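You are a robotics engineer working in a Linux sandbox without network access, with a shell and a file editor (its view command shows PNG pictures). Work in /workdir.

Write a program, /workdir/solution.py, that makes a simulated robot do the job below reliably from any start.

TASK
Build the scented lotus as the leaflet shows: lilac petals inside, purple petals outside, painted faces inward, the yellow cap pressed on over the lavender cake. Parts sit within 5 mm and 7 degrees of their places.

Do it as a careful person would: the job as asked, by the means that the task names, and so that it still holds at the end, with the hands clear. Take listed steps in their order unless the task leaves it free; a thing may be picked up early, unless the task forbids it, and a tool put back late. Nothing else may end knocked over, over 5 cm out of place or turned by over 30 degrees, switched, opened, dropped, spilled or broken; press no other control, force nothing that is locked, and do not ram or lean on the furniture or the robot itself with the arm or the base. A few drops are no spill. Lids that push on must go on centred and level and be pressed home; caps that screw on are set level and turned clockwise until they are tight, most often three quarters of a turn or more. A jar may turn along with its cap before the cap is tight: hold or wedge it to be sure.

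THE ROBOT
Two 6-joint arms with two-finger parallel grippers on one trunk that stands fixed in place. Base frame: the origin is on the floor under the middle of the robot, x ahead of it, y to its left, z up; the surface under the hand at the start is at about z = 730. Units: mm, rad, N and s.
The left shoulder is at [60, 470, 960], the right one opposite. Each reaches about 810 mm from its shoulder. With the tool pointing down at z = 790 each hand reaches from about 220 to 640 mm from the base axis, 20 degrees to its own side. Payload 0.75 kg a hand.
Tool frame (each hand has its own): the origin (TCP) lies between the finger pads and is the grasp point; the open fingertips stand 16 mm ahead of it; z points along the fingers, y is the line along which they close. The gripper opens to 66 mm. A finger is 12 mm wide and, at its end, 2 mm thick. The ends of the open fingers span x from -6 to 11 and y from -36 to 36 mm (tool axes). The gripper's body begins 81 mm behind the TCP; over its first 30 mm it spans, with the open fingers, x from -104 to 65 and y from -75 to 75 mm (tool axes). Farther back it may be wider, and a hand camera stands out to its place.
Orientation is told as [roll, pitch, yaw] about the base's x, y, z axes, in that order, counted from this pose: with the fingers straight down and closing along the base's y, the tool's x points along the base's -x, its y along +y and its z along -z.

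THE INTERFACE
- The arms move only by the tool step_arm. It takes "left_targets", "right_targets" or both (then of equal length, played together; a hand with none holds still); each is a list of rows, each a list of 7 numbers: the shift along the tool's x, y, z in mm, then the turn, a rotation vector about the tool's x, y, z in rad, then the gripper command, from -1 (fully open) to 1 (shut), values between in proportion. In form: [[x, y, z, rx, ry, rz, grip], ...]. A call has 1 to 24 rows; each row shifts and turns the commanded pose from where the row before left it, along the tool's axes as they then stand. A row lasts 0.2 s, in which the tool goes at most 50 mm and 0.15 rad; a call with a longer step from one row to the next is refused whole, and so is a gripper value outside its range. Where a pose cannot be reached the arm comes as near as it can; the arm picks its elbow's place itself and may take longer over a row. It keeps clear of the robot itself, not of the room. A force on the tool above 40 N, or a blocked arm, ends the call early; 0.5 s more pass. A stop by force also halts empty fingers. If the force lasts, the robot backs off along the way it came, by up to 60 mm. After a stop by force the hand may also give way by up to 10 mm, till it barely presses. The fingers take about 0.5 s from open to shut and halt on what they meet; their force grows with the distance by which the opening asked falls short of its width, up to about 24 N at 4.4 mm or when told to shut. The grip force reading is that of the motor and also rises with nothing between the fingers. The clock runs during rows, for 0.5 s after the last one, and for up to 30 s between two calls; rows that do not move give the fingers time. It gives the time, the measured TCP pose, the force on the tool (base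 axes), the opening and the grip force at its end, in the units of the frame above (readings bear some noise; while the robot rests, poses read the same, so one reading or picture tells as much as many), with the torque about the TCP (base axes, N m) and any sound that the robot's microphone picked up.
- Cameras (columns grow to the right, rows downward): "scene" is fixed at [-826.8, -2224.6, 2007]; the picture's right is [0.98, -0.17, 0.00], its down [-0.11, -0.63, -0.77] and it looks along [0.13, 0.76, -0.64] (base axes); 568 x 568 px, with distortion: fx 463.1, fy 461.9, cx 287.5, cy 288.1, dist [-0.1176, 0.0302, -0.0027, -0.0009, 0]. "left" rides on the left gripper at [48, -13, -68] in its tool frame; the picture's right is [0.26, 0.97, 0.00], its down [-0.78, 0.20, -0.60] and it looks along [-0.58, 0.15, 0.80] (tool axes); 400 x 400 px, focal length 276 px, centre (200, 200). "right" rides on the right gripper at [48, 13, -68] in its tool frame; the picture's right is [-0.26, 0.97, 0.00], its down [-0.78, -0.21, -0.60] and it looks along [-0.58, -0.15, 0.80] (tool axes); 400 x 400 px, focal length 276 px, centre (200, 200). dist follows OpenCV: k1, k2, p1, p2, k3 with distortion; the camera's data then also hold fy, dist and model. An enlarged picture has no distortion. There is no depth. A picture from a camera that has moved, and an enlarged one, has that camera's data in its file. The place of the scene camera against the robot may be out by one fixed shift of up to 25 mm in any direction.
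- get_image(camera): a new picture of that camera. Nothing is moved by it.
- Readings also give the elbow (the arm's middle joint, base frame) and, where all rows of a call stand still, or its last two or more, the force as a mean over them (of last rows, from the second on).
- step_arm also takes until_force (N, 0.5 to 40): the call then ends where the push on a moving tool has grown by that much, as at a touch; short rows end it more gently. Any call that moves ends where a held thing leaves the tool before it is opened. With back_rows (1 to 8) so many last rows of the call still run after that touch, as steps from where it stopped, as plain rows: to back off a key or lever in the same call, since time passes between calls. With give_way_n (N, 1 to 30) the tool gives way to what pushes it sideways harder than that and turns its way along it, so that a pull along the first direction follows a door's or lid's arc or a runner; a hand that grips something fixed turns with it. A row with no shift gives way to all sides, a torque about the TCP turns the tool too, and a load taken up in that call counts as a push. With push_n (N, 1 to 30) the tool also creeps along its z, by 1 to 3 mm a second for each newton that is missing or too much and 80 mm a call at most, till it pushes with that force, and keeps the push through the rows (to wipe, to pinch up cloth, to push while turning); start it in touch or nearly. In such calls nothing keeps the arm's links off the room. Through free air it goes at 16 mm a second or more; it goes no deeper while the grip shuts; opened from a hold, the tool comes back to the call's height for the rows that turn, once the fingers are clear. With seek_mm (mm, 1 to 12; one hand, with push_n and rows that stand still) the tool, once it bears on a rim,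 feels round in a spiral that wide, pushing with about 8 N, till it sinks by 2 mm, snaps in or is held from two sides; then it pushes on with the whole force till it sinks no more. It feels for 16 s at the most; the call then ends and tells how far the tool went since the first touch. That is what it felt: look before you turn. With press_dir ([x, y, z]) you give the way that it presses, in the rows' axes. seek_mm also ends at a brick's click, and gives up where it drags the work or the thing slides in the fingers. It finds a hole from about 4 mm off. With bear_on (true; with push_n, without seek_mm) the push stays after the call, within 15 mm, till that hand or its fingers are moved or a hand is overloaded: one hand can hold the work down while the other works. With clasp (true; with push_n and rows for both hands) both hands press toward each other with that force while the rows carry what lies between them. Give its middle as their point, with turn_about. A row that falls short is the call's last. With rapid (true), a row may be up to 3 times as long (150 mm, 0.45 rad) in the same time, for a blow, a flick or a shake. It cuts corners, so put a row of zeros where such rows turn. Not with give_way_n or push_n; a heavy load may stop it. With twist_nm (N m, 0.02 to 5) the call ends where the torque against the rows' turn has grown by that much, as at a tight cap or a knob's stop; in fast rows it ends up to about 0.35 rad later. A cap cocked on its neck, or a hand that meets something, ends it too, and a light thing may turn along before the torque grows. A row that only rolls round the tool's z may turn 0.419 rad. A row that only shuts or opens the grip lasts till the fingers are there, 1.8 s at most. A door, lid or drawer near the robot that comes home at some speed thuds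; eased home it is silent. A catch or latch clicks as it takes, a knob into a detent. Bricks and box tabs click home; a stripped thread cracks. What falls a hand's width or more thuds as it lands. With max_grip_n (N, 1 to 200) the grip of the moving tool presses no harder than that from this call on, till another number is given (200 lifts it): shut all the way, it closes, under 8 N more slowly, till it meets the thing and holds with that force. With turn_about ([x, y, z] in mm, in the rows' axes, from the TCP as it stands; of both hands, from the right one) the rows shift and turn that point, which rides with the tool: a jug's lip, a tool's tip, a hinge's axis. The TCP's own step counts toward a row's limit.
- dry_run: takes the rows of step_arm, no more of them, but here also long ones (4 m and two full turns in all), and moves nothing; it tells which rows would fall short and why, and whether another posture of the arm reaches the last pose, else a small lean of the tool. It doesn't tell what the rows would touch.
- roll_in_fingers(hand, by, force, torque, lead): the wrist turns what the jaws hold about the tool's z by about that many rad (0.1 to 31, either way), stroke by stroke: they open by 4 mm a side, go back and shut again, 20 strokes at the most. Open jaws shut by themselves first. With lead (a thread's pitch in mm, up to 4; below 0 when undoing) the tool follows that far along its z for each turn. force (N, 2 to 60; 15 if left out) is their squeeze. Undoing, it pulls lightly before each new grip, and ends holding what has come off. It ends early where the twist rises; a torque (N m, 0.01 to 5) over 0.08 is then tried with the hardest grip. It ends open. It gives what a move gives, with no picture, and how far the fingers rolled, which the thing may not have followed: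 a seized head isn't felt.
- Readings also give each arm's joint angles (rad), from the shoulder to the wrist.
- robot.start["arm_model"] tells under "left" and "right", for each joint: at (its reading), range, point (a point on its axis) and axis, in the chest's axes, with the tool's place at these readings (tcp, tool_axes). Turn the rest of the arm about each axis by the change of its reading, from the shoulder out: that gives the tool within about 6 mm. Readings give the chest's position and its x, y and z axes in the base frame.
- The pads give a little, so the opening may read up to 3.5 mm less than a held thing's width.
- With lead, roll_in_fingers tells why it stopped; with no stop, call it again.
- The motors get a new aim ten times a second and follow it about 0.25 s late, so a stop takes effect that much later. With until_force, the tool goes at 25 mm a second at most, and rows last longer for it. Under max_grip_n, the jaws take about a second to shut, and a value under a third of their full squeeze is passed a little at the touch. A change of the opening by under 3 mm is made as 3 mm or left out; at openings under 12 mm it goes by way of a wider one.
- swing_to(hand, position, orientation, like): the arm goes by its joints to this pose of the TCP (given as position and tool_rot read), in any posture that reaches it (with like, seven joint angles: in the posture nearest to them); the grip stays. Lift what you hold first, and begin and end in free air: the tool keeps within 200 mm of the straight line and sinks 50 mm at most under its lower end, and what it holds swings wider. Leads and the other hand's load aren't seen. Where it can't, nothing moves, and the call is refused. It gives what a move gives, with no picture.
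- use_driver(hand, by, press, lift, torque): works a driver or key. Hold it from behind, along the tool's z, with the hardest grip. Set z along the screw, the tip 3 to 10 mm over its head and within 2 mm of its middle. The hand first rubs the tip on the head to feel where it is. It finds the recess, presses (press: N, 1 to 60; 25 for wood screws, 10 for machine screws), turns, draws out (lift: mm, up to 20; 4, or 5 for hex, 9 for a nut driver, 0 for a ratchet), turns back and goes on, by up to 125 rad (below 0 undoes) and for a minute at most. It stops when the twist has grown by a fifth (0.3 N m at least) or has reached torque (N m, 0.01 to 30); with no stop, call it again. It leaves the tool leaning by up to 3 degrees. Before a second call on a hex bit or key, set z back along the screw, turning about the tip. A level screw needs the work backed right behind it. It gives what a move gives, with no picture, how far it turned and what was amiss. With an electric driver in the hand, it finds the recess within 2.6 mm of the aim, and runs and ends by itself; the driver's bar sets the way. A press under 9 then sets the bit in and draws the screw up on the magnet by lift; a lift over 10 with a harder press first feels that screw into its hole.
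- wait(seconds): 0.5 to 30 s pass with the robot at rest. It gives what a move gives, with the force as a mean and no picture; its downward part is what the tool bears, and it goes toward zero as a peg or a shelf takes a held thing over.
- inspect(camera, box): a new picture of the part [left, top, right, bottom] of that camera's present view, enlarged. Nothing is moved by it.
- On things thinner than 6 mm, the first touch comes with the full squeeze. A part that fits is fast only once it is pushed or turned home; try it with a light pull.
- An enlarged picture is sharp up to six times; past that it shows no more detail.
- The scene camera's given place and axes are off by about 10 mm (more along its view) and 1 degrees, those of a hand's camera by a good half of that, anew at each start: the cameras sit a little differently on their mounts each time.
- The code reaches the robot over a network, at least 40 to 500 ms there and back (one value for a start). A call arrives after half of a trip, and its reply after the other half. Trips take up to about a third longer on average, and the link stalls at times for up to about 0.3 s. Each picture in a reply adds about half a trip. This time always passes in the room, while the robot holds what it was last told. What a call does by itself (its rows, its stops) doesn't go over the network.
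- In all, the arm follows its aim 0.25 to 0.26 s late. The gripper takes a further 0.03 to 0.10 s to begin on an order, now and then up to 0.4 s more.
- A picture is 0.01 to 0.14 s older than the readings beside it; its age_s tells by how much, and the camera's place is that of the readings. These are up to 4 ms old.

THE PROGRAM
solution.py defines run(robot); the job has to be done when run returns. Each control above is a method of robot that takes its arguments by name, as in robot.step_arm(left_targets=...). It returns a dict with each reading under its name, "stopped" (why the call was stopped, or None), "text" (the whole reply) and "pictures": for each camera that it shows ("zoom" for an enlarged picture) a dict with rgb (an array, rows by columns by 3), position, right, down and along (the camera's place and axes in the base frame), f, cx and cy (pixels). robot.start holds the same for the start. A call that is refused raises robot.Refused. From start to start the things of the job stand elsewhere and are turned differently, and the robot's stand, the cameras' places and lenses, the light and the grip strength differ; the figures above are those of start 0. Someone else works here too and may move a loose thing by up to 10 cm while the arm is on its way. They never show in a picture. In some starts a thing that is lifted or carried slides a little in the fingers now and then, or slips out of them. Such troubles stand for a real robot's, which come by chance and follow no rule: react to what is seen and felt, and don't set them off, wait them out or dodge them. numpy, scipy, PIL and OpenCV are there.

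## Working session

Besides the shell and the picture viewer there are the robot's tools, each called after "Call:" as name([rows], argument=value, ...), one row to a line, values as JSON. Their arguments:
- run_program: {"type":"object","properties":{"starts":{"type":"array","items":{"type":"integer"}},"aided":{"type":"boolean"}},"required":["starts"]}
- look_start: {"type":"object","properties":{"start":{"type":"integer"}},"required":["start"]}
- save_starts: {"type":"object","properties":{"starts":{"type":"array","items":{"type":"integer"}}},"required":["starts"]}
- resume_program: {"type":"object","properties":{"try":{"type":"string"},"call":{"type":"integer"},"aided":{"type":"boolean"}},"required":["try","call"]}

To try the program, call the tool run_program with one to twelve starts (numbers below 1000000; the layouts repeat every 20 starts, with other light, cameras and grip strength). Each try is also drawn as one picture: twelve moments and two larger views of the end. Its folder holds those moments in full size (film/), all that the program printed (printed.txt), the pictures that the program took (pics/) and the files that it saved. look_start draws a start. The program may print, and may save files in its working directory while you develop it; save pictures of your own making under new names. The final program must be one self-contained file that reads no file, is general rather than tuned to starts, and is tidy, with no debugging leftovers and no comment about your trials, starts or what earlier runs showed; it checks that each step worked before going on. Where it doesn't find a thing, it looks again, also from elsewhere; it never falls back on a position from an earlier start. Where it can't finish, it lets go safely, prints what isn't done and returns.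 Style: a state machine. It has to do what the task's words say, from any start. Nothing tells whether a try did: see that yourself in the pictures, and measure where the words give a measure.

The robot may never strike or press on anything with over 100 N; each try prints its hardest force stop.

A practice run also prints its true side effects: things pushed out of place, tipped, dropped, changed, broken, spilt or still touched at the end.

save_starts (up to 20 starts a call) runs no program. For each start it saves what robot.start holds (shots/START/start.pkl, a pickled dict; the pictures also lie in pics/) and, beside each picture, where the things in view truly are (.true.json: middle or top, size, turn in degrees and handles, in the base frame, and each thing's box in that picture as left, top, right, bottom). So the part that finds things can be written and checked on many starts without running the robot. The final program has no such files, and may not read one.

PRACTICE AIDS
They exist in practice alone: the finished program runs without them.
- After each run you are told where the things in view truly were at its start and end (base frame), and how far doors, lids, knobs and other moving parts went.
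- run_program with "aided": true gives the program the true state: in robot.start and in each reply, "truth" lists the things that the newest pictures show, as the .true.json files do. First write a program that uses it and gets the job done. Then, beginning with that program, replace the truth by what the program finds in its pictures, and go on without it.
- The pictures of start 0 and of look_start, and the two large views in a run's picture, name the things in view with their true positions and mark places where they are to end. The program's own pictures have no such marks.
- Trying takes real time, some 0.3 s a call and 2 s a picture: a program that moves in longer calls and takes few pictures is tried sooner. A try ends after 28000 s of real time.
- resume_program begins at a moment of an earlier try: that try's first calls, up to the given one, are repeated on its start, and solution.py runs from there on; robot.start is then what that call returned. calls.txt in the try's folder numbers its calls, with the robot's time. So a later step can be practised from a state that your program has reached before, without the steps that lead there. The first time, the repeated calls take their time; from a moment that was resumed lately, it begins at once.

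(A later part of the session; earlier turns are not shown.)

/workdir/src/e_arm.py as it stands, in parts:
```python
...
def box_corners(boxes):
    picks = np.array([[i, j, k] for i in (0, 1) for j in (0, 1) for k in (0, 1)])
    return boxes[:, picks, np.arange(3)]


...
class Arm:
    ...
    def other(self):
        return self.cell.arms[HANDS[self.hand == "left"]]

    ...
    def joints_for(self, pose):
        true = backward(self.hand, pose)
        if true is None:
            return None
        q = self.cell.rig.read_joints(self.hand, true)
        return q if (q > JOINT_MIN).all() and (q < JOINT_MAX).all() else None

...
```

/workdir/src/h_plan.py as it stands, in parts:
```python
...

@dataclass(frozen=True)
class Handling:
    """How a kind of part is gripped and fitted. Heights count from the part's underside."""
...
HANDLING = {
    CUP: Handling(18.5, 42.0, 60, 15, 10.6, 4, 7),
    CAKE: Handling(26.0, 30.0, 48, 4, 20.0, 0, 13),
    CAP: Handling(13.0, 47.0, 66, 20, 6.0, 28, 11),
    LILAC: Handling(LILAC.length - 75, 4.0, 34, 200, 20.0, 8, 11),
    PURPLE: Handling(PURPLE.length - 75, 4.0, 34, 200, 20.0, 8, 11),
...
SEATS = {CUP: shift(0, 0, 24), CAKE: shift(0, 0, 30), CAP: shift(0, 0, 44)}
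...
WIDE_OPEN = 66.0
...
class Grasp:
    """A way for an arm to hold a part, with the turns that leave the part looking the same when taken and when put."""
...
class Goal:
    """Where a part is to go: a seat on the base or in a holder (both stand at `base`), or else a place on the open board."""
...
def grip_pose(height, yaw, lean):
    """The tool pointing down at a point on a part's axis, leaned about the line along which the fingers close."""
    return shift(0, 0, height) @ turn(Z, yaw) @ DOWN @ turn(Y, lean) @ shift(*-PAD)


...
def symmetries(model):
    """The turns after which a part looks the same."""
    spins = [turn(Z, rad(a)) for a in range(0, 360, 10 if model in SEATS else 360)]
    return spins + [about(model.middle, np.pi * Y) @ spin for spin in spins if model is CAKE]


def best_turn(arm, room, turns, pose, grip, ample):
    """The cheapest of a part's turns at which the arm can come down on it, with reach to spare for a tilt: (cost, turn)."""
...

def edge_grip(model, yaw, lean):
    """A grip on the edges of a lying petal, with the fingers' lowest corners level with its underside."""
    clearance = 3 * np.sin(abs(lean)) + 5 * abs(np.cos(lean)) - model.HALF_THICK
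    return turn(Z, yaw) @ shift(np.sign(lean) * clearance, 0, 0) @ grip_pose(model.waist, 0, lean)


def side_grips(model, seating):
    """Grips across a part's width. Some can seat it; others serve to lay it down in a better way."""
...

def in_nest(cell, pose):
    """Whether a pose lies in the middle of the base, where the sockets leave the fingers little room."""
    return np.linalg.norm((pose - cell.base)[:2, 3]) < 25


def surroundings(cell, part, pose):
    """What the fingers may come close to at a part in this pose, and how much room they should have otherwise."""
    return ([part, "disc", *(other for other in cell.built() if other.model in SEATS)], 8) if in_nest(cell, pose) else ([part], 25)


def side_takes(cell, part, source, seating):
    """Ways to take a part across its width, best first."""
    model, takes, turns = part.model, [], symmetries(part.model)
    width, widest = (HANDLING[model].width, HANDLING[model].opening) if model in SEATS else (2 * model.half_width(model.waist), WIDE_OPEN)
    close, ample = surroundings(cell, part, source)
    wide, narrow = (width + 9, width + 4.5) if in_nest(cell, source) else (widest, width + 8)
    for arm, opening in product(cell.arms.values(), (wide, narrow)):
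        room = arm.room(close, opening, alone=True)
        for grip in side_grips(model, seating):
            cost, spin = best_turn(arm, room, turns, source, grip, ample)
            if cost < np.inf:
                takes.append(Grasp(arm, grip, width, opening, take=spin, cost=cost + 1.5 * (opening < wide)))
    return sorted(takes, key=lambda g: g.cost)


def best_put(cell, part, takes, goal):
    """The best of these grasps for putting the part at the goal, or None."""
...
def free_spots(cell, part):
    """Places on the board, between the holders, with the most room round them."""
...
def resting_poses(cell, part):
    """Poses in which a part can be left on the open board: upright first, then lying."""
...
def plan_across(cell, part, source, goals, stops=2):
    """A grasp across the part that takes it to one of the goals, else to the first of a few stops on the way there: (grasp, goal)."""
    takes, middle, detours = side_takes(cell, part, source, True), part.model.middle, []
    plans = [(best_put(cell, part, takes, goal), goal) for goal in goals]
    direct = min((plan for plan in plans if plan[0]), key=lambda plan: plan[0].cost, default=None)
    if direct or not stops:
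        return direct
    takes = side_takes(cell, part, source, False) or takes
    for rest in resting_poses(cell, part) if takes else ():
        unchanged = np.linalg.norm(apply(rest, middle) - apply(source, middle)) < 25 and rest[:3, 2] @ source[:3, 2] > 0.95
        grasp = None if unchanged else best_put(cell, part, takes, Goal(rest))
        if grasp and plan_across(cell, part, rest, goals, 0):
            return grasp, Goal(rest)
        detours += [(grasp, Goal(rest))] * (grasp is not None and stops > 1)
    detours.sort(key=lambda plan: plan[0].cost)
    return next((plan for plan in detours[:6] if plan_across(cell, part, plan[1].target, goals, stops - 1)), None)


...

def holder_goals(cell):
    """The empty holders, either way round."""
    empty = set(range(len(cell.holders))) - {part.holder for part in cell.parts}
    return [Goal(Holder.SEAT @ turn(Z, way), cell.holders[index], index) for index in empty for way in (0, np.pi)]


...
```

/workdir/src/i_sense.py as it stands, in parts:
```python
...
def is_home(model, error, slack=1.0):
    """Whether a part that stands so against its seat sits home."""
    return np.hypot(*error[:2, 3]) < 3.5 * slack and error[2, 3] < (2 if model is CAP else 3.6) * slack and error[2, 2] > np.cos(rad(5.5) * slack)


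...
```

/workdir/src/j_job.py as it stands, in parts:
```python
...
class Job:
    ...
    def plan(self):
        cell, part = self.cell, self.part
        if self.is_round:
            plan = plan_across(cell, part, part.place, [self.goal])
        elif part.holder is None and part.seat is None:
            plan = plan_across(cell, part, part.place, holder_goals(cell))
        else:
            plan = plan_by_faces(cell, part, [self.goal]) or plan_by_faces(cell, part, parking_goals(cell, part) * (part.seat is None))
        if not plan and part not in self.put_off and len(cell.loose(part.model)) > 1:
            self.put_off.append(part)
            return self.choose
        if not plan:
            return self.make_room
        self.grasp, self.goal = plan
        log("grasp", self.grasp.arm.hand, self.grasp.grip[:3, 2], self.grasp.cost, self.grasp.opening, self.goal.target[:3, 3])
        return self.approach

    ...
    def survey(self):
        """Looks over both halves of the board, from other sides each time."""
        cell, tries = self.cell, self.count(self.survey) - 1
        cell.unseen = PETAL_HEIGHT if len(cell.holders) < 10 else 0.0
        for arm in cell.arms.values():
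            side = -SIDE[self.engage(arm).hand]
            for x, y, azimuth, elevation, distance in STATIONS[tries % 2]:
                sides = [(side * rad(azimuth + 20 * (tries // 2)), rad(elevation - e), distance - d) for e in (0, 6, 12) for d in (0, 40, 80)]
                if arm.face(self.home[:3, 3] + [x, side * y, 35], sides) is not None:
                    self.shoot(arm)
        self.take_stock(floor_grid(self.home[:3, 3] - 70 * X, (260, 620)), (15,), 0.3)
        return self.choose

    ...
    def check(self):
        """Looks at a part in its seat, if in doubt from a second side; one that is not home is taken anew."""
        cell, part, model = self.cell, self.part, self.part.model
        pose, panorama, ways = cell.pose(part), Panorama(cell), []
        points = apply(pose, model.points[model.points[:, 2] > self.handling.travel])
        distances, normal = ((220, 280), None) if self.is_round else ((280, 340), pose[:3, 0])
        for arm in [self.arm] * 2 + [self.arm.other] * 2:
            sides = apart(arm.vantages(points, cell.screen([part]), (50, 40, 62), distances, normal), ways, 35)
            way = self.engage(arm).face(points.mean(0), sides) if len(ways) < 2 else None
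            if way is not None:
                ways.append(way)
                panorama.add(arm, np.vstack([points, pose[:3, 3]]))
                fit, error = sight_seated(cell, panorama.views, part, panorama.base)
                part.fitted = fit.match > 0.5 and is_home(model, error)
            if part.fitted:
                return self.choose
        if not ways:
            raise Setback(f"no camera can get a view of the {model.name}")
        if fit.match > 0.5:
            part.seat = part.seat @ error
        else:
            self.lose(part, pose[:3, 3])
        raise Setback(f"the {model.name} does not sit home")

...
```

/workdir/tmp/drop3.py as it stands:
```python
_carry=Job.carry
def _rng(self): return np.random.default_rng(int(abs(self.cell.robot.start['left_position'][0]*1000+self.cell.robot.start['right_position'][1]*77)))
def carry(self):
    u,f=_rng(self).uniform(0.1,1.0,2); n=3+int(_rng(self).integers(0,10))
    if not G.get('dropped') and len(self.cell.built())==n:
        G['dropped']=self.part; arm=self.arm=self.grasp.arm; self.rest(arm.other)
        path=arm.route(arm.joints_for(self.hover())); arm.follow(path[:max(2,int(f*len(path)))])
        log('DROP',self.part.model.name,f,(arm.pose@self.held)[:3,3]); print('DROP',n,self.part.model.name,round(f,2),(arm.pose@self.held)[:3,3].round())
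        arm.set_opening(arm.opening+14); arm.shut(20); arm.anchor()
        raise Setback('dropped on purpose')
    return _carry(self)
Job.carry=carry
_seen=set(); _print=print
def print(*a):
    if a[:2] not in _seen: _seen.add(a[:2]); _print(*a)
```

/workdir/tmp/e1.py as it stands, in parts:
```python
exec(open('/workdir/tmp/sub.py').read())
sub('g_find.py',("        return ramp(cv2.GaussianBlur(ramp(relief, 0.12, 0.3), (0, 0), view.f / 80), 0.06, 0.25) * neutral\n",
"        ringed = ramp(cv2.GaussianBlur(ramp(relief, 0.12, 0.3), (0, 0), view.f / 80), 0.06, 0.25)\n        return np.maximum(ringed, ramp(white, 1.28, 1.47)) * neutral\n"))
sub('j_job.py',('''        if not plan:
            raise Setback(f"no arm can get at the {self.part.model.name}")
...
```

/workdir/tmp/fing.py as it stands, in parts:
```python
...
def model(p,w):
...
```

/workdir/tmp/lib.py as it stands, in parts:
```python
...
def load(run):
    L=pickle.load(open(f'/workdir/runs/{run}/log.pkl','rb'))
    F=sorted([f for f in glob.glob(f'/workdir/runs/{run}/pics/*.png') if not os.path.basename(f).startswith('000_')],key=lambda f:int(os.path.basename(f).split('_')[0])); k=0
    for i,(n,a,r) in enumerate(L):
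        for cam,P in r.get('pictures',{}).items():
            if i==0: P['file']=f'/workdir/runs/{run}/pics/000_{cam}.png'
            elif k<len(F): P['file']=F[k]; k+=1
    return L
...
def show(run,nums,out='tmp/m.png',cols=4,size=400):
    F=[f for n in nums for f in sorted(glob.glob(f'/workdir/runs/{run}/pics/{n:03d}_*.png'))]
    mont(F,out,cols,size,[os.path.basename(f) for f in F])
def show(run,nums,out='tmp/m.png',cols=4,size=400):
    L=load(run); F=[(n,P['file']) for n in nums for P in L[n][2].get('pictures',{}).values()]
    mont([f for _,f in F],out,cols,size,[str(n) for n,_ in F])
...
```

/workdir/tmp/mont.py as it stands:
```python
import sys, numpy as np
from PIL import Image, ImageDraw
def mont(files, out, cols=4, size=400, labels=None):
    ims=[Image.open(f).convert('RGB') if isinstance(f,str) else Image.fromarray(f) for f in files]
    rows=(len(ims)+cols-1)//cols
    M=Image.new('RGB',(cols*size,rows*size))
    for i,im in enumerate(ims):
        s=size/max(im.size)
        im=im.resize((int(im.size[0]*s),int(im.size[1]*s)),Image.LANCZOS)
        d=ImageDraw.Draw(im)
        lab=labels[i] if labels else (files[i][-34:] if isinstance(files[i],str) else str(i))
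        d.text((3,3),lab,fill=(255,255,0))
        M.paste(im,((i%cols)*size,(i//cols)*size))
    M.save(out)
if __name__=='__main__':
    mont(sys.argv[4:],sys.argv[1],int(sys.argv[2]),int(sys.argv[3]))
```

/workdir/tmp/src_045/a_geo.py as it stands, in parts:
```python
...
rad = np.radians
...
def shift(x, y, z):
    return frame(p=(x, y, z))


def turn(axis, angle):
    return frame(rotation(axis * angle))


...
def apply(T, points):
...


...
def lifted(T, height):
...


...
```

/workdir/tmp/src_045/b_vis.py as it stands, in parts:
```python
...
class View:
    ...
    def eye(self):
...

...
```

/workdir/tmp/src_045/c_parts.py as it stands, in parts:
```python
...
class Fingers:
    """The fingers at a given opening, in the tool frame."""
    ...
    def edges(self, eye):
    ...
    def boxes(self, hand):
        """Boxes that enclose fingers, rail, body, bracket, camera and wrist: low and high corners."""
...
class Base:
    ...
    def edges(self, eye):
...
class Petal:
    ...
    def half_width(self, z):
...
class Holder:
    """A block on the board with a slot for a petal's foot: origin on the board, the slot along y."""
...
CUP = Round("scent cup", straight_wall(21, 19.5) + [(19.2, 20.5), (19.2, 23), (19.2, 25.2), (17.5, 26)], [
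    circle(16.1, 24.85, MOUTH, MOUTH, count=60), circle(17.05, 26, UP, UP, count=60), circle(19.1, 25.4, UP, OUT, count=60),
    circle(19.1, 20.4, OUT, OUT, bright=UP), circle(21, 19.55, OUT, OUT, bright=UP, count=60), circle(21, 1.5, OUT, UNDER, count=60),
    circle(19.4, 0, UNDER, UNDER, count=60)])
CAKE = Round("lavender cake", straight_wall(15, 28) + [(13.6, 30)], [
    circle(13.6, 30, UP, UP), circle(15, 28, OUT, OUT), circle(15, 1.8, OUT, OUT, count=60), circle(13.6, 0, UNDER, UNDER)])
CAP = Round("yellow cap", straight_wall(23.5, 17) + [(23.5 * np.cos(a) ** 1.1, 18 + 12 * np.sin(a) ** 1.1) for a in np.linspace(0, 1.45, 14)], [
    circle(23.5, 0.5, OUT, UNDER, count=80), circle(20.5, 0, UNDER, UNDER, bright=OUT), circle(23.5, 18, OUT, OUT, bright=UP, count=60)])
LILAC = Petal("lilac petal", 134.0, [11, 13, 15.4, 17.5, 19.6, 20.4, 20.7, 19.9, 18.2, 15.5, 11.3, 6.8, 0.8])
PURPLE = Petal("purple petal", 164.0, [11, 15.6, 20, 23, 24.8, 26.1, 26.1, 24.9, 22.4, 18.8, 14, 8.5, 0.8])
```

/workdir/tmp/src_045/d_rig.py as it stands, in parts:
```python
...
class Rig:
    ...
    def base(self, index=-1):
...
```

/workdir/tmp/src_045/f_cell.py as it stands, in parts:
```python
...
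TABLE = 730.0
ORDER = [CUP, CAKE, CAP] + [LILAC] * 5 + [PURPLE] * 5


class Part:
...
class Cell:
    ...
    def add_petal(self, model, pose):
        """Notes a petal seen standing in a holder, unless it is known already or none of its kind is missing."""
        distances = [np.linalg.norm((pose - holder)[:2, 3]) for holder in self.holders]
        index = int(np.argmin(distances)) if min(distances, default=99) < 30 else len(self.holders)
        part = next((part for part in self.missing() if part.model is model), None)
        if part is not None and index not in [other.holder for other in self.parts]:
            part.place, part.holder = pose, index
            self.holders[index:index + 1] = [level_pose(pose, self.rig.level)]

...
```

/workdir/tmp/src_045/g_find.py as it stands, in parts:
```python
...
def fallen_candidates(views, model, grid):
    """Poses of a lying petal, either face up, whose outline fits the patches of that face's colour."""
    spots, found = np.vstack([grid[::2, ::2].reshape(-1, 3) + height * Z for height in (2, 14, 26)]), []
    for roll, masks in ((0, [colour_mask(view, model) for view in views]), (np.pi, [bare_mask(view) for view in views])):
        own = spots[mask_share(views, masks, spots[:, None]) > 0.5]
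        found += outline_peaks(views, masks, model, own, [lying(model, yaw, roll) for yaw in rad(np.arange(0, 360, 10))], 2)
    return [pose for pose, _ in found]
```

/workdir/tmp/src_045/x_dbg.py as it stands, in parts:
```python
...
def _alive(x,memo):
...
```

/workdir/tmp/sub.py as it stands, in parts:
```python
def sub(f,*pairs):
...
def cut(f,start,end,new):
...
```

```bash
cd /workdir && python3 tmp/sum.py 049 330; cat > tmp/f6.py <<'E'
exec(open('tmp/lib.py').read())
import time
def last_plan(run):
    S=pickle.load(open(f'/workdir/runs/{run}/snap.pkl','rb')); k=[k for k in S if k[1]=='make_room'][-1]
    j=object.__new__(Job); j.__dict__.update(_alive(pickle.loads(S[k]),{})); return j
if __name__=='__main__':
  for s in (120,121,122,123,125,129):
    j=last_plan(f'049_start{s}'); c,p=j.cell,j.part
    t1=side_takes(c,p,p.place,True); t2=side_takes(c,p,p.place,False); G=holder_goals(c)
    print(s,p.model.name,apply(p.place,p.model.middle).round(),'z',p.place[:3,2],'x',p.place[:3,0],'takes',len(t1),len(t2),'rests',len(resting_poses(c,p)),len(free_spots(c,p)))
    allg=[Grasp(a,g,50,66,take=np.eye(4)) for a in c.arms.values() for g in side_grips(p.model,True)]
    print('   holders ok',[ (g.base[:2,3].round().tolist(),b.arm.hand[0]) for g in G[::2] for b in [best_put(c,p,allg,g)] if b])
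E
python3 tmp/f6.py
```

```text
120 624 174:back:lila 571:[dropped on purpose]purp 573:look:purp 588:[the purple petal is not where it was]purp 590:look:purp 622:back:purp 631:back:purp 655:make:purp 655:[no arm can get at the purple petal]purp 656:make:purp 656:[no arm can get at the purple petal]purp 657:make:purp 657:[no arm can get at the purple petal]purp 658:mak
121 610 305:[DROP]lila 308:find:lila 481:[dropped on purpose]purp 483:look:purp 515:back:purp 524:back:purp 655:make:purp 655:[no arm can get at the purple petal]purp 656:make:purp 656:[no arm can get at the purple petal]purp 657:make:purp 657:[no arm can get at the purple petal]purp 658:make:purp 658:[no arm can get at the purple petal
122 365 164:[dropped on purpose]lila 166:look:lila 357:make:lila 357:[no arm can get at the lilac petal]lila 358:make:lila 358:[no arm can get at the lilac petal]lila 359:make:lila 359:[no arm can get at the lilac petal]lila 360:make:lila 360:[no arm can get at the lilac petal]lila 361:make:lila 361:[no arm can get at the lilac petal]li
123 615 371:back:lila 461:[dropped on purpose]purp 470:[the purple petal does not show in the hand]purp 473:look:purp 637:make:purp 637:[no arm can get at the purple petal]purp 640:make:purp 640:[no arm can get at the purple petal]purp 643:make:purp 643:[no arm can get at the purple petal]purp 644:make:purp 644:[no arm can get at the pu
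125 365 170:[dropped on purpose]lila 172:look:lila 366:make:lila 366:[no arm can get at the lilac petal]lila 367:make:lila 367:[no arm can get at the lilac petal]lila 368:make:lila 368:[no arm can get at the lilac petal]lila 369:make:lila 369:[no arm can get at the lilac petal]lila 370:make:lila 370:[no arm can get at the lilac petal]li
128 626 215:[dropped on purpose]lila 217:look:lila 259:set_:lila
129 410 105:set_:cake 156:[the yellow cap is not where it was]cap 158:look:cap 218:[dropped on purpose]lila 220:look:lila 299:back:lila 422:make:lila 422:[no arm can get at the lilac petal]lila 423:make:lila 423:[no arm can get at the lilac petal]lila 424:make:lila 424:[no arm can get at the lilac petal]lila 425:make:lila 425:[no arm ca
132 557 203:back:lila 358:[dropped on purpose]lila 360:look:lila 388:back:lila 395:back:lila 403:back:lila 412:back:lila 414:put_:lila 426:back:lila 463:back:lila 472:back:lila 481:back:lila 483:put_:lila 524:back:lila 532:back:lila 540:back:lila 548:back:lila 550:put_:lila 594:back:lila 596:give:lila 596:put_:lila
120 purple petal [ 433. -239.  754.] z [ 0.49 -0.86  0.11] x [-0.38 -0.33 -0.87] takes 0 0 rests 66 6
   holders ok [([368.0, 291.0], 'l'), ([307.0, 255.0], 'l'), ([427.0, 327.0], 'l'), ([546.0, -343.0], 'r'), ([425.0, -269.0], 'r'), ([365.0, -231.0], 'r'), ([485.0, -306.0], 'r'), ([414.0, -238.0], 'r')]
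121 purple petal [ 521. -130.  741.] z [ 0.72 -0.69 -0.  ] x [ 0.  0. -1.] takes 0 0 rests 60 6
   holders ok [([305.0, 258.0], 'l'), ([364.0, 294.0], 'l'), ([424.0, 331.0], 'l'), ([429.0, -264.0], 'r'), ([490.0, -300.0], 'r'), ([551.0, -337.0], 'r'), ([369.0, -228.0], 'r')]
122 lilac petal [394. 282. 742.] z [-0.06  1.   -0.  ] x [-0.  0.  1.] takes 0 0 rests 96 6
   holders ok [([421.0, 334.0], 'l'), ([360.0, 299.0], 'l')]
123 purple petal [597. -31. 826.] z [-0.01 -0.04  1.  ] x [ 0.99 -0.16  0.01] takes 0 0 rests 60 6
   holders ok [([311.0, 257.0], 'l'), ([370.0, 294.0], 'l'), ([367.0, -229.0], 'r'), ([431.0, 330.0], 'l'), ([547.0, -340.0], 'r'), ([426.0, -267.0], 'r'), ([491.0, 366.0], 'l'), ([486.0, -303.0], 'r'), ([306.0, -193.0], 'r')]
125 lilac petal [319. 146. 740.] z [-0.97 -0.25 -0.  ] x [ 0.  0. -1.] takes 0 0 rests 94 6
   holders ok [([368.0, 337.0], 'l'), ([307.0, 301.0], 'l')]
129 lilac petal [398. 235. 750.] z [-0.15  0.99  0.07] x [-0.43 -0.13  0.9 ] takes 0 0 rests 88 6
   holders ok [([355.0, 253.0], 'l'), ([474.0, 328.0], 'l'), ([415.0, 290.0], 'l')]
```

```bash
cd /workdir && cat > tmp/f7.py <<'E'
exec(open('tmp/f6.py').read().split("if __name__")[0])
for s in (121,122,125,129):
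    j=last_plan(f'049_start{s}'); c,p=j.cell,j.part; print(s,'unseen',c.unseen)
    for arm in c.arms.values():
        room=arm.room([p],50,alone=True); o=[]
        for g in side_grips(p.model,False):
            tool=p.place@g
            if tool[2,2]>-.5: continue
            qs=[arm.joints_for(t) for t in (tool,lifted(tool,32),tool@shift(0,0,-45))]
            o.append((round(57.3*np.arccos(-tool[2,2])),[None if q is None else round(room(q)) for q in qs]))
        print('  ',arm.hand,o)
E
python3 tmp/f7.py
```

```text
121 unseen 0.0
   left [(34, [None, None, None]), (20, [None, None, None]), (0, [None, None, None]), (20, [None, None, None]), (34, [None, None, None]), (34, [None, None, None]), (20, [None, None, None]), (0, [None, None, None]), (20, [None, None, None]), (34, [None, None, None])]
   right [(34, [None, None, None]), (20, [4, 18, 9]), (0, [4, 0, 0]), (20, [0, 0, 0]), (34, [0, 0, 0]), (34, [None, None, None]), (20, [4, 13, 23]), (0, [0, 0, 0]), (20, [0, 0, 0]), (34, [0, 0, 0])]
122 unseen 0.0
   left [(34, [0, 11, 17]), (20, [0, 12, 22]), (0, [0, 11, 24]), (20, [0, 12, 23]), (34, [0, 11, 23]), (34, [0, 11, 17]), (20, [0, 12, 21]), (0, [0, 11, 24]), (20, [0, 12, 23]), (34, [0, 11, 23])]
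   right [(34, [None, None, None]), (20, [None, None, None]), (0, [None, None, None]), (20, [None, None, None]), (34, [None, None, None]), (34, [None, None, None]), (20, [None, None, None]), (0, [None, None, None]), (20, [None, None, None]), (34, [None, None, None])]
125 unseen 0.0/workdir/tmp/f7.py:10: RuntimeWarning: invalid value encountered in arccos
  o.append((round(57.3*np.arccos(-tool[2,2])),[None if q is None else round(room(q)) for q in qs]))
Traceback (most recent call last):
  File "/workdir/tmp/f7.py", line 10, in <module>
    o.append((round(57.3*np.arccos(-tool[2,2])),[None if q is None else round(room(q)) for q in qs]))
              ~~~~~^^^^^^^^^^^^^^^^^^^^^^^^^^^^
ValueError: cannot convert float NaN to integer
```

```bash
cd /workdir && sed -n '/DROP/,+14p' runs/049_start132/trace.txt | cut -c1-260; python3 - <<'E'
exec(open('tmp/lib.py').read())
L=load('049_start132'); n=[i for i in range(358,385) if L[i][0]=='get_image'][:4]; print(n); show('049_start132',n,cols=4,size=400)
E
```

```text
355 DROP lilac petal 0.99 [417.8  67.5 844.7]
358 SETBACK dropped on purpose
358 == recover lilac petal t=688
360 == choose lilac petal t=691
360 == look_near lilac petal t=691
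369 fallen (0.61 442 [411.3  47.  789.7] [-0.5  0.   0.9]) (0.60 441 [411.3  47.  789.4] [-0.5  0.   0.9]) (0.52 487 [413.9  48.6 777.8] [-0.1 -0.1  1. ])
369 parts (lil [382. 104. 771.] 175) (lil [549. 406. 744.] -2) (pur [ 550. -340.  746.] 1) (pur [ 491. -303.  745.] 1) (pur [ 430. -267.  746.] 2) (pur [ 369. -232.  746.] 2) (pur [ 308. -196.  746.] -2)
369 == choose lilac petal t=708
369 == plan lilac petal t=708
369 == choose lilac petal t=708
369 == plan lilac petal t=708
369 grasp left [ 0.  -0.1 -1. ] 0.26 34 [424.1  61.2 770.3]
369 == approach lilac petal t=708
374 loose 0.78 194 [-7.1  0.8 -0.4  0.5  7.6  3.6] [548.9 406.8 810.3]
374 == take lilac petal t=722
[364, 367, 369, 374]
```

View /workdir/tmp/m.png

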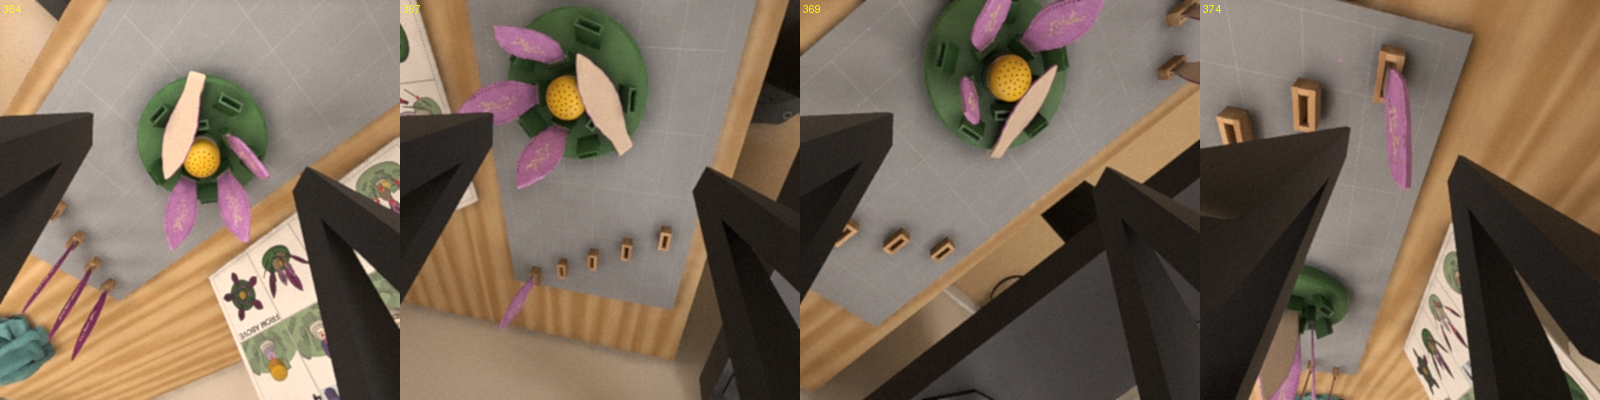

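```bash
cd /workdir && python3 - <<'E'
exec(open('tmp/sub.py').read())
cut('h_plan.py','def edge_grip(','def in_nest(','''def edge_grip(model, height, yaw, lean):
    """A grip on the edges of a lying petal, with the fingers' lowest corners level with its underside."""
    clearance = 3 * np.sin(abs(lean)) + 5 * abs(np.cos(lean)) - model.HALF_THICK
    return turn(Z, yaw) @ shift(np.sign(lean) * clearance, 0, 0) @ grip_pose(height, 0, lean)


def side_grips(model, seating):
    """Grips across a part, grouped by its width there. Some can seat it; others serve to lay it down in a better way."""
    if model not in SEATS:
        heights = [model.waist] if seating else [model.waist, 12, 0.32 * model.length, 0.75 * model.length]
        leans = (50, 56, 62, 68) if seating else (56, 70, 90, 110, 124, -56, -70, -90, -110, -124)
        return {2 * model.half_width(z): [edge_grip(model, z, yaw, rad(lean)) for yaw in (0, np.pi) for lean in leans] for z in heights}
    leans = (10, 20, 28, 36, 44, 52) if seating else (20, 36, 44, 52, 70, 90, 110, 120, 128, 136, 144)
    height = HANDLING[model].hold if seating else model.length / 2
    return {HANDLING[model].width: [grip_pose(height, 0, lean) for lean in rad(np.r_[0, leans, np.negative(leans)])]}


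''')
cut('h_plan.py','''    model, takes, turns = part.model, [], symmetries(part.model)''','''    return sorted(takes, key''','''    model, takes, turns = part.model, [], symmetries(part.model)
    close, ample = surroundings(cell, part, source)
    for arm, (width, grips) in product(cell.arms.values(), side_grips(model, seating).items()):
        wide, narrow = (width + 9, width + 4.5) if in_nest(cell, source) else (min(width + 19, WIDE_OPEN), width + 8)
        for opening in (wide, narrow):
            room = arm.room(close, opening, alone=True)
            for grip in grips:
                cost, spin = best_turn(arm, room, turns, source, grip, ample)
                if cost < np.inf:
                    cost += 1.5 * (opening < wide) + (model not in SEATS) * abs(grip[2, 3] - model.waist) / 40
                    takes.append(Grasp(arm, grip, width, opening, take=spin, cost=cost))
''')
sub('g_find.py',('for height in (2, 14, 26)]','for height in (2, 14, 26, 44)]'))
sub('f_cell.py',('''        if part is not None and index not in [other.holder for other in self.parts]:''','''        if part is not None and index < PETAL_COUNT and index not in [other.holder for other in self.parts]:'''),
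('''ORDER = [CUP, CAKE, CAP] + [LILAC] * 5 + [PURPLE] * 5
''','''ORDER = [CUP, CAKE, CAP] + [LILAC] * 5 + [PURPLE] * 5
PETAL_COUNT = 10
'''))
sub('j_job.py',('len(cell.holders) < 10','len(cell.holders) < PETAL_COUNT'))
E
cat > tmp/f7.py <<'E'
exec(open('tmp/f6.py').read().split("if __name__")[0])
def first_plan(run,which=0):
    S=pickle.load(open(f'/workdir/runs/{run}/snap.pkl','rb')); out=[]
    for k in S:
        if k[1]=='plan':
            j=object.__new__(Job); j.__dict__.update(_alive(pickle.loads(S[k]),{}))
            f=[p for p in j.cell.parts if p.model not in SEATS and p.place is not None and p.holder is None]
            if f: j.part=f[0]; out.append((k,j))
    return out[which]
if __name__=='__main__':
 for run in [f'049_start{s}' for s in (120,121,122,125,129,132)]+[f'046_start{s}' for s in (120,121,122,123,125,128)]:
  for w in (0,-1):
    k,j=first_plan(run,w); c,p=j.cell,j.part; t=time.time()
    t1=side_takes(c,p,p.place,True); t2=side_takes(c,p,p.place,False); pl=plan_across(c,p,p.place,holder_goals(c))
    print(run,k[0],p.model.name[:4],apply(p.place,p.model.middle).round(),p.place[:3,2].round(1),p.place[:3,0].round(1),'takes',len(t1),len(t2),'plan',pl and (pl[0].arm.hand,round(pl[0].width),round(pl[0].cost,1),pl[1].holder),round(time.time()-t))
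    if pl: break
E
python3 tmp/f7.py
```

```text
049_start120 600 purp [ 433. -239.  754.] [ 0.5 -0.9  0.1] [-0.4 -0.3 -0.9] takes 0 6 plan ('right', 41, np.float64(7.8), None) 2
049_start121 492 purp [ 521. -130.  741.] [ 0.7 -0.7 -0. ] [ 0.  0. -1.] takes 0 4 plan ('right', 41, np.float64(6.4), None) 3
049_start122 174 lila [394. 282. 742.] [-0.1  1.  -0. ] [-0.  0.  1.] takes 0 26 plan None 74
049_start122 372 lila [394. 282. 742.] [-0.1  1.  -0. ] [-0.  0.  1.] takes 0 30 plan ('left', 31, np.float64(5.8), None) 3
049_start125 180 lila [319. 146. 740.] [-1.  -0.2 -0. ] [ 0.  0. -1.] takes 0 0 plan None 1
049_start125 381 lila [319. 146. 740.] [-1.  -0.2 -0. ] [ 0.  0. -1.] takes 0 0 plan None 1
049_start129 228 lila [398. 235. 750.] [-0.1  1.   0.1] [-0.4 -0.1  0.9] takes 0 0 plan None 0
049_start129 437 lila [398. 235. 750.] [-0.1  1.   0.1] [-0.4 -0.1  0.9] takes 0 0 plan None 0
049_start132 369 lila [411.  47. 790.] [ 0.4 -0.9  0.3] [-0.5  0.   0.9] takes 0 32 plan ('left', 35, np.float64(7.1), None) 4
046_start120 72 lila [436. 165. 753.] [ 0.9 -0.5  0. ] [ 0.3  0.5 -0.8] takes 0 12 plan None 72
046_start120 293 lila [436. 165. 753.] [ 0.9 -0.5  0. ] [ 0.3  0.5 -0.8] takes 0 6 plan ('left', 22, np.float64(10.7), None) 2
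046_start121 126 purp [ 332. -128.  752.] [-0.5 -0.9  0.1] [-0.1 -0.1 -1. ] takes 0 25 plan None 56
046_start121 143 purp [304. -60. 743.] [1. 0. 0.] [ 0.  0. -1.] takes 8 72 plan None 58
046_start122 125 purp [ 442. -140.  740.] [ 0.8 -0.6 -0. ] [0. 0. 1.] takes 0 18 plan None 55
046_start122 337 purp [ 442. -140.  740.] [ 0.8 -0.6 -0. ] [0. 0. 1.] takes 0 12 plan ('right', 41, np.float64(6.3), None) 2
046_start123 130 purp [ 274. -219.  752.] [-0.6 -0.7 -0.3] [-0.4 -0.   0.9] takes 0 32 plan None 51
046_start123 130 purp [ 274. -219.  752.] [-0.6 -0.7 -0.3] [-0.4 -0.   0.9] takes 0 32 plan None 50
046_start125 127 purp [ 433. -108.  744.] [ 0.3 -1.  -0. ] [ 0. -0.  1.] takes 0 21 plan None 38
046_start125 342 purp [ 433. -108.  744.] [ 0.3 -1.  -0. ] [ 0. -0.  1.] takes 0 10 plan ('right', 41, np.float64(5.7), None) 2
046_start128 125 purp [ 397. -169.  740.] [ 0.9 -0.4  0. ] [ 0.  0. -1.] takes 0 7 plan None 66
046_start128 319 purp [ 397. -169.  740.] [ 0.9 -0.4  0. ] [ 0.  0. -1.] takes 5 21 plan ('right', 52, np.float64(5.7), 1) 1
```

```bash
cd /workdir && cat > tmp/f8.py <<'E'
exec(open('tmp/f7.py').read().split("if __name__")[0])
for s in (125,129):
    k,j=first_plan(f'049_start{s}'); c,p=j.cell,j.part; print(s,c.rig.level,p.place[:3,3],c.unseen)
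    arm=c.arms['left']
    for w,gs in list(side_grips(p.model,False).items())[:2]:
        room=arm.room([p],w+8,alone=True); o=[]
        for g in gs:
            tool=p.place@g
            if tool[2,2]>-.5: continue
            qs=[arm.joints_for(t) for t in (tool,lifted(tool,32),tool@shift(0,0,-45))]
            P=apply(tool,box_corners(Fingers(w+8).boxes('left')).reshape(-1,3))
            o.append((round(57.3*np.arccos(min(1,-tool[2,2]))),[None if q is None else round(room(q),1).item() for q in qs],round(P[:,2].min(),1).item()))
        print('  ',w,o[:5])
E
python3 tmp/f8.py
```

```text
Traceback (most recent call last):
  File "/workdir/tmp/f8.py", line 1, in <module>
    exec(open('tmp/f7.py').read().split("if __name__")[0])
    ~~~~^^^^^^^^^^^^^^^^^^^^^^^^^^^^^^^^^^^^^^^^^^^^^^^^^^
  File "<string>", line 1
    exec(open('tmp/f6.py').read().split("
                                        ^
SyntaxError: unterminated string literal (detected at line 1)
```

```bash
cd /workdir && cat >> tmp/lib.py <<'E'
def snaps(run):
    S=pickle.load(open(f'/workdir/runs/{run}/snap.pkl','rb'))
    for k in S:
        j=object.__new__(Job); j.__dict__.update(_alive(pickle.loads(S[k]),{})); yield k,j
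def fallen_plans(run):
    for k,j in snaps(run):
        f=[p for p in j.cell.parts if p.model not in SEATS and p.place is not None and p.holder is None]
        if f and k[1]=='plan': j.part=f[0]; yield k,j
E
sed -i '1s/.*/exec(open("tmp\/lib.py").read())/; s/first_plan(f.049_start{s}.)/next(fallen_plans(f"049_start{s}"))/' tmp/f8.py; python3 tmp/f8.py
```

```text
125 741.0378216031017 [383.65 162.73 739.96] 0.0
   41.4 [(34, [-86.8, -74.0, -99.2], 737.2), (20, [-45.8, -8.6, 22.2], 737.5), (0, [2.9, 34.9, 47.9], 738.0), (20, [2.7, 33.3, 34.4], 737.7), (34, [2.6, 24.3, 21.6], 737.6)]
   22.0 [(34, [2.1, 21.1, 25.1], 737.2), (20, [2.4, 19.8, 33.6], 737.5), (0, [2.9, 18.3, 26.2], 738.0), (20, [2.2, 17.3, 18.9], 737.7), (34, [0.0, 5.9, 4.6], 737.6)]
129 740.7128507132778 [408.19 169.26 745.32] 0.0
   41.4 [(38, [None, 0.0, 10.8], 736.8), (30, [None, None, None], 737.0), (26, [0.0, 3.5, 17.5], 736.5), (35, [0.0, 11.6, 18.8], 736.1), (45, [0.0, 10.8, 21.0], 735.9)]
   22.0 [(38, [None, None, None], 736.2), (30, [None, None, None], 736.5), (26, [1.2, 33.2, 41.5], 735.9), (35, [0.8, 32.8, 37.6], 735.5), (45, [0.3, 10.7, 21.1], 735.4)]
```

```bash
cd /workdir && python3 - <<'E'
exec(open('tmp/sub.py').read())
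cut('h_plan.py','def holder_goals(','@dataclass\nclass Stroke','''def holder_goals(cell, part):
    """The empty holders, either way round, in which an arm can stand a petal that it holds by the edges."""
    empty = set(range(len(cell.holders))) - {other.holder for other in cell.parts}
    goals = [Goal(Holder.SEAT @ turn(Z, way), cell.holders[index], index) for index in empty for way in (0, np.pi)]
    grasps = [Grasp(arm, grip, width, width) for arm in cell.arms.values() for width, grips in side_grips(part.model, True).items() for grip in grips]
    return [goal for goal in goals if best_put(cell, part, grasps, goal)]


''')
sub('h_plan.py',('    if direct or not stops:','    if direct or not stops or not goals:'),
('''    close, ample = surroundings(cell, part, source)
    for arm, (width''','''    source = lifted(source, max(0, cell.rig.level - apply(source, model.points)[:, 2].min() + (0 if model in SEATS else model.HALF_THICK)))
    close, ample = surroundings(cell, part, source)
    for arm, (width'''))
sub('j_job.py',('holder_goals(cell))','holder_goals(cell, part))'),
('''                part.fitted = fit.match > 0.5 and is_home(model, error)
            if part.fitted:
''','''                part.fitted = fit.match > 0.5 and is_home(model, error)
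            if part.fitted:
                self.put_off = []
'''))
E
./build.sh "$(cat tmp/drop3.py)"
```

```text
2574 solution.py
```

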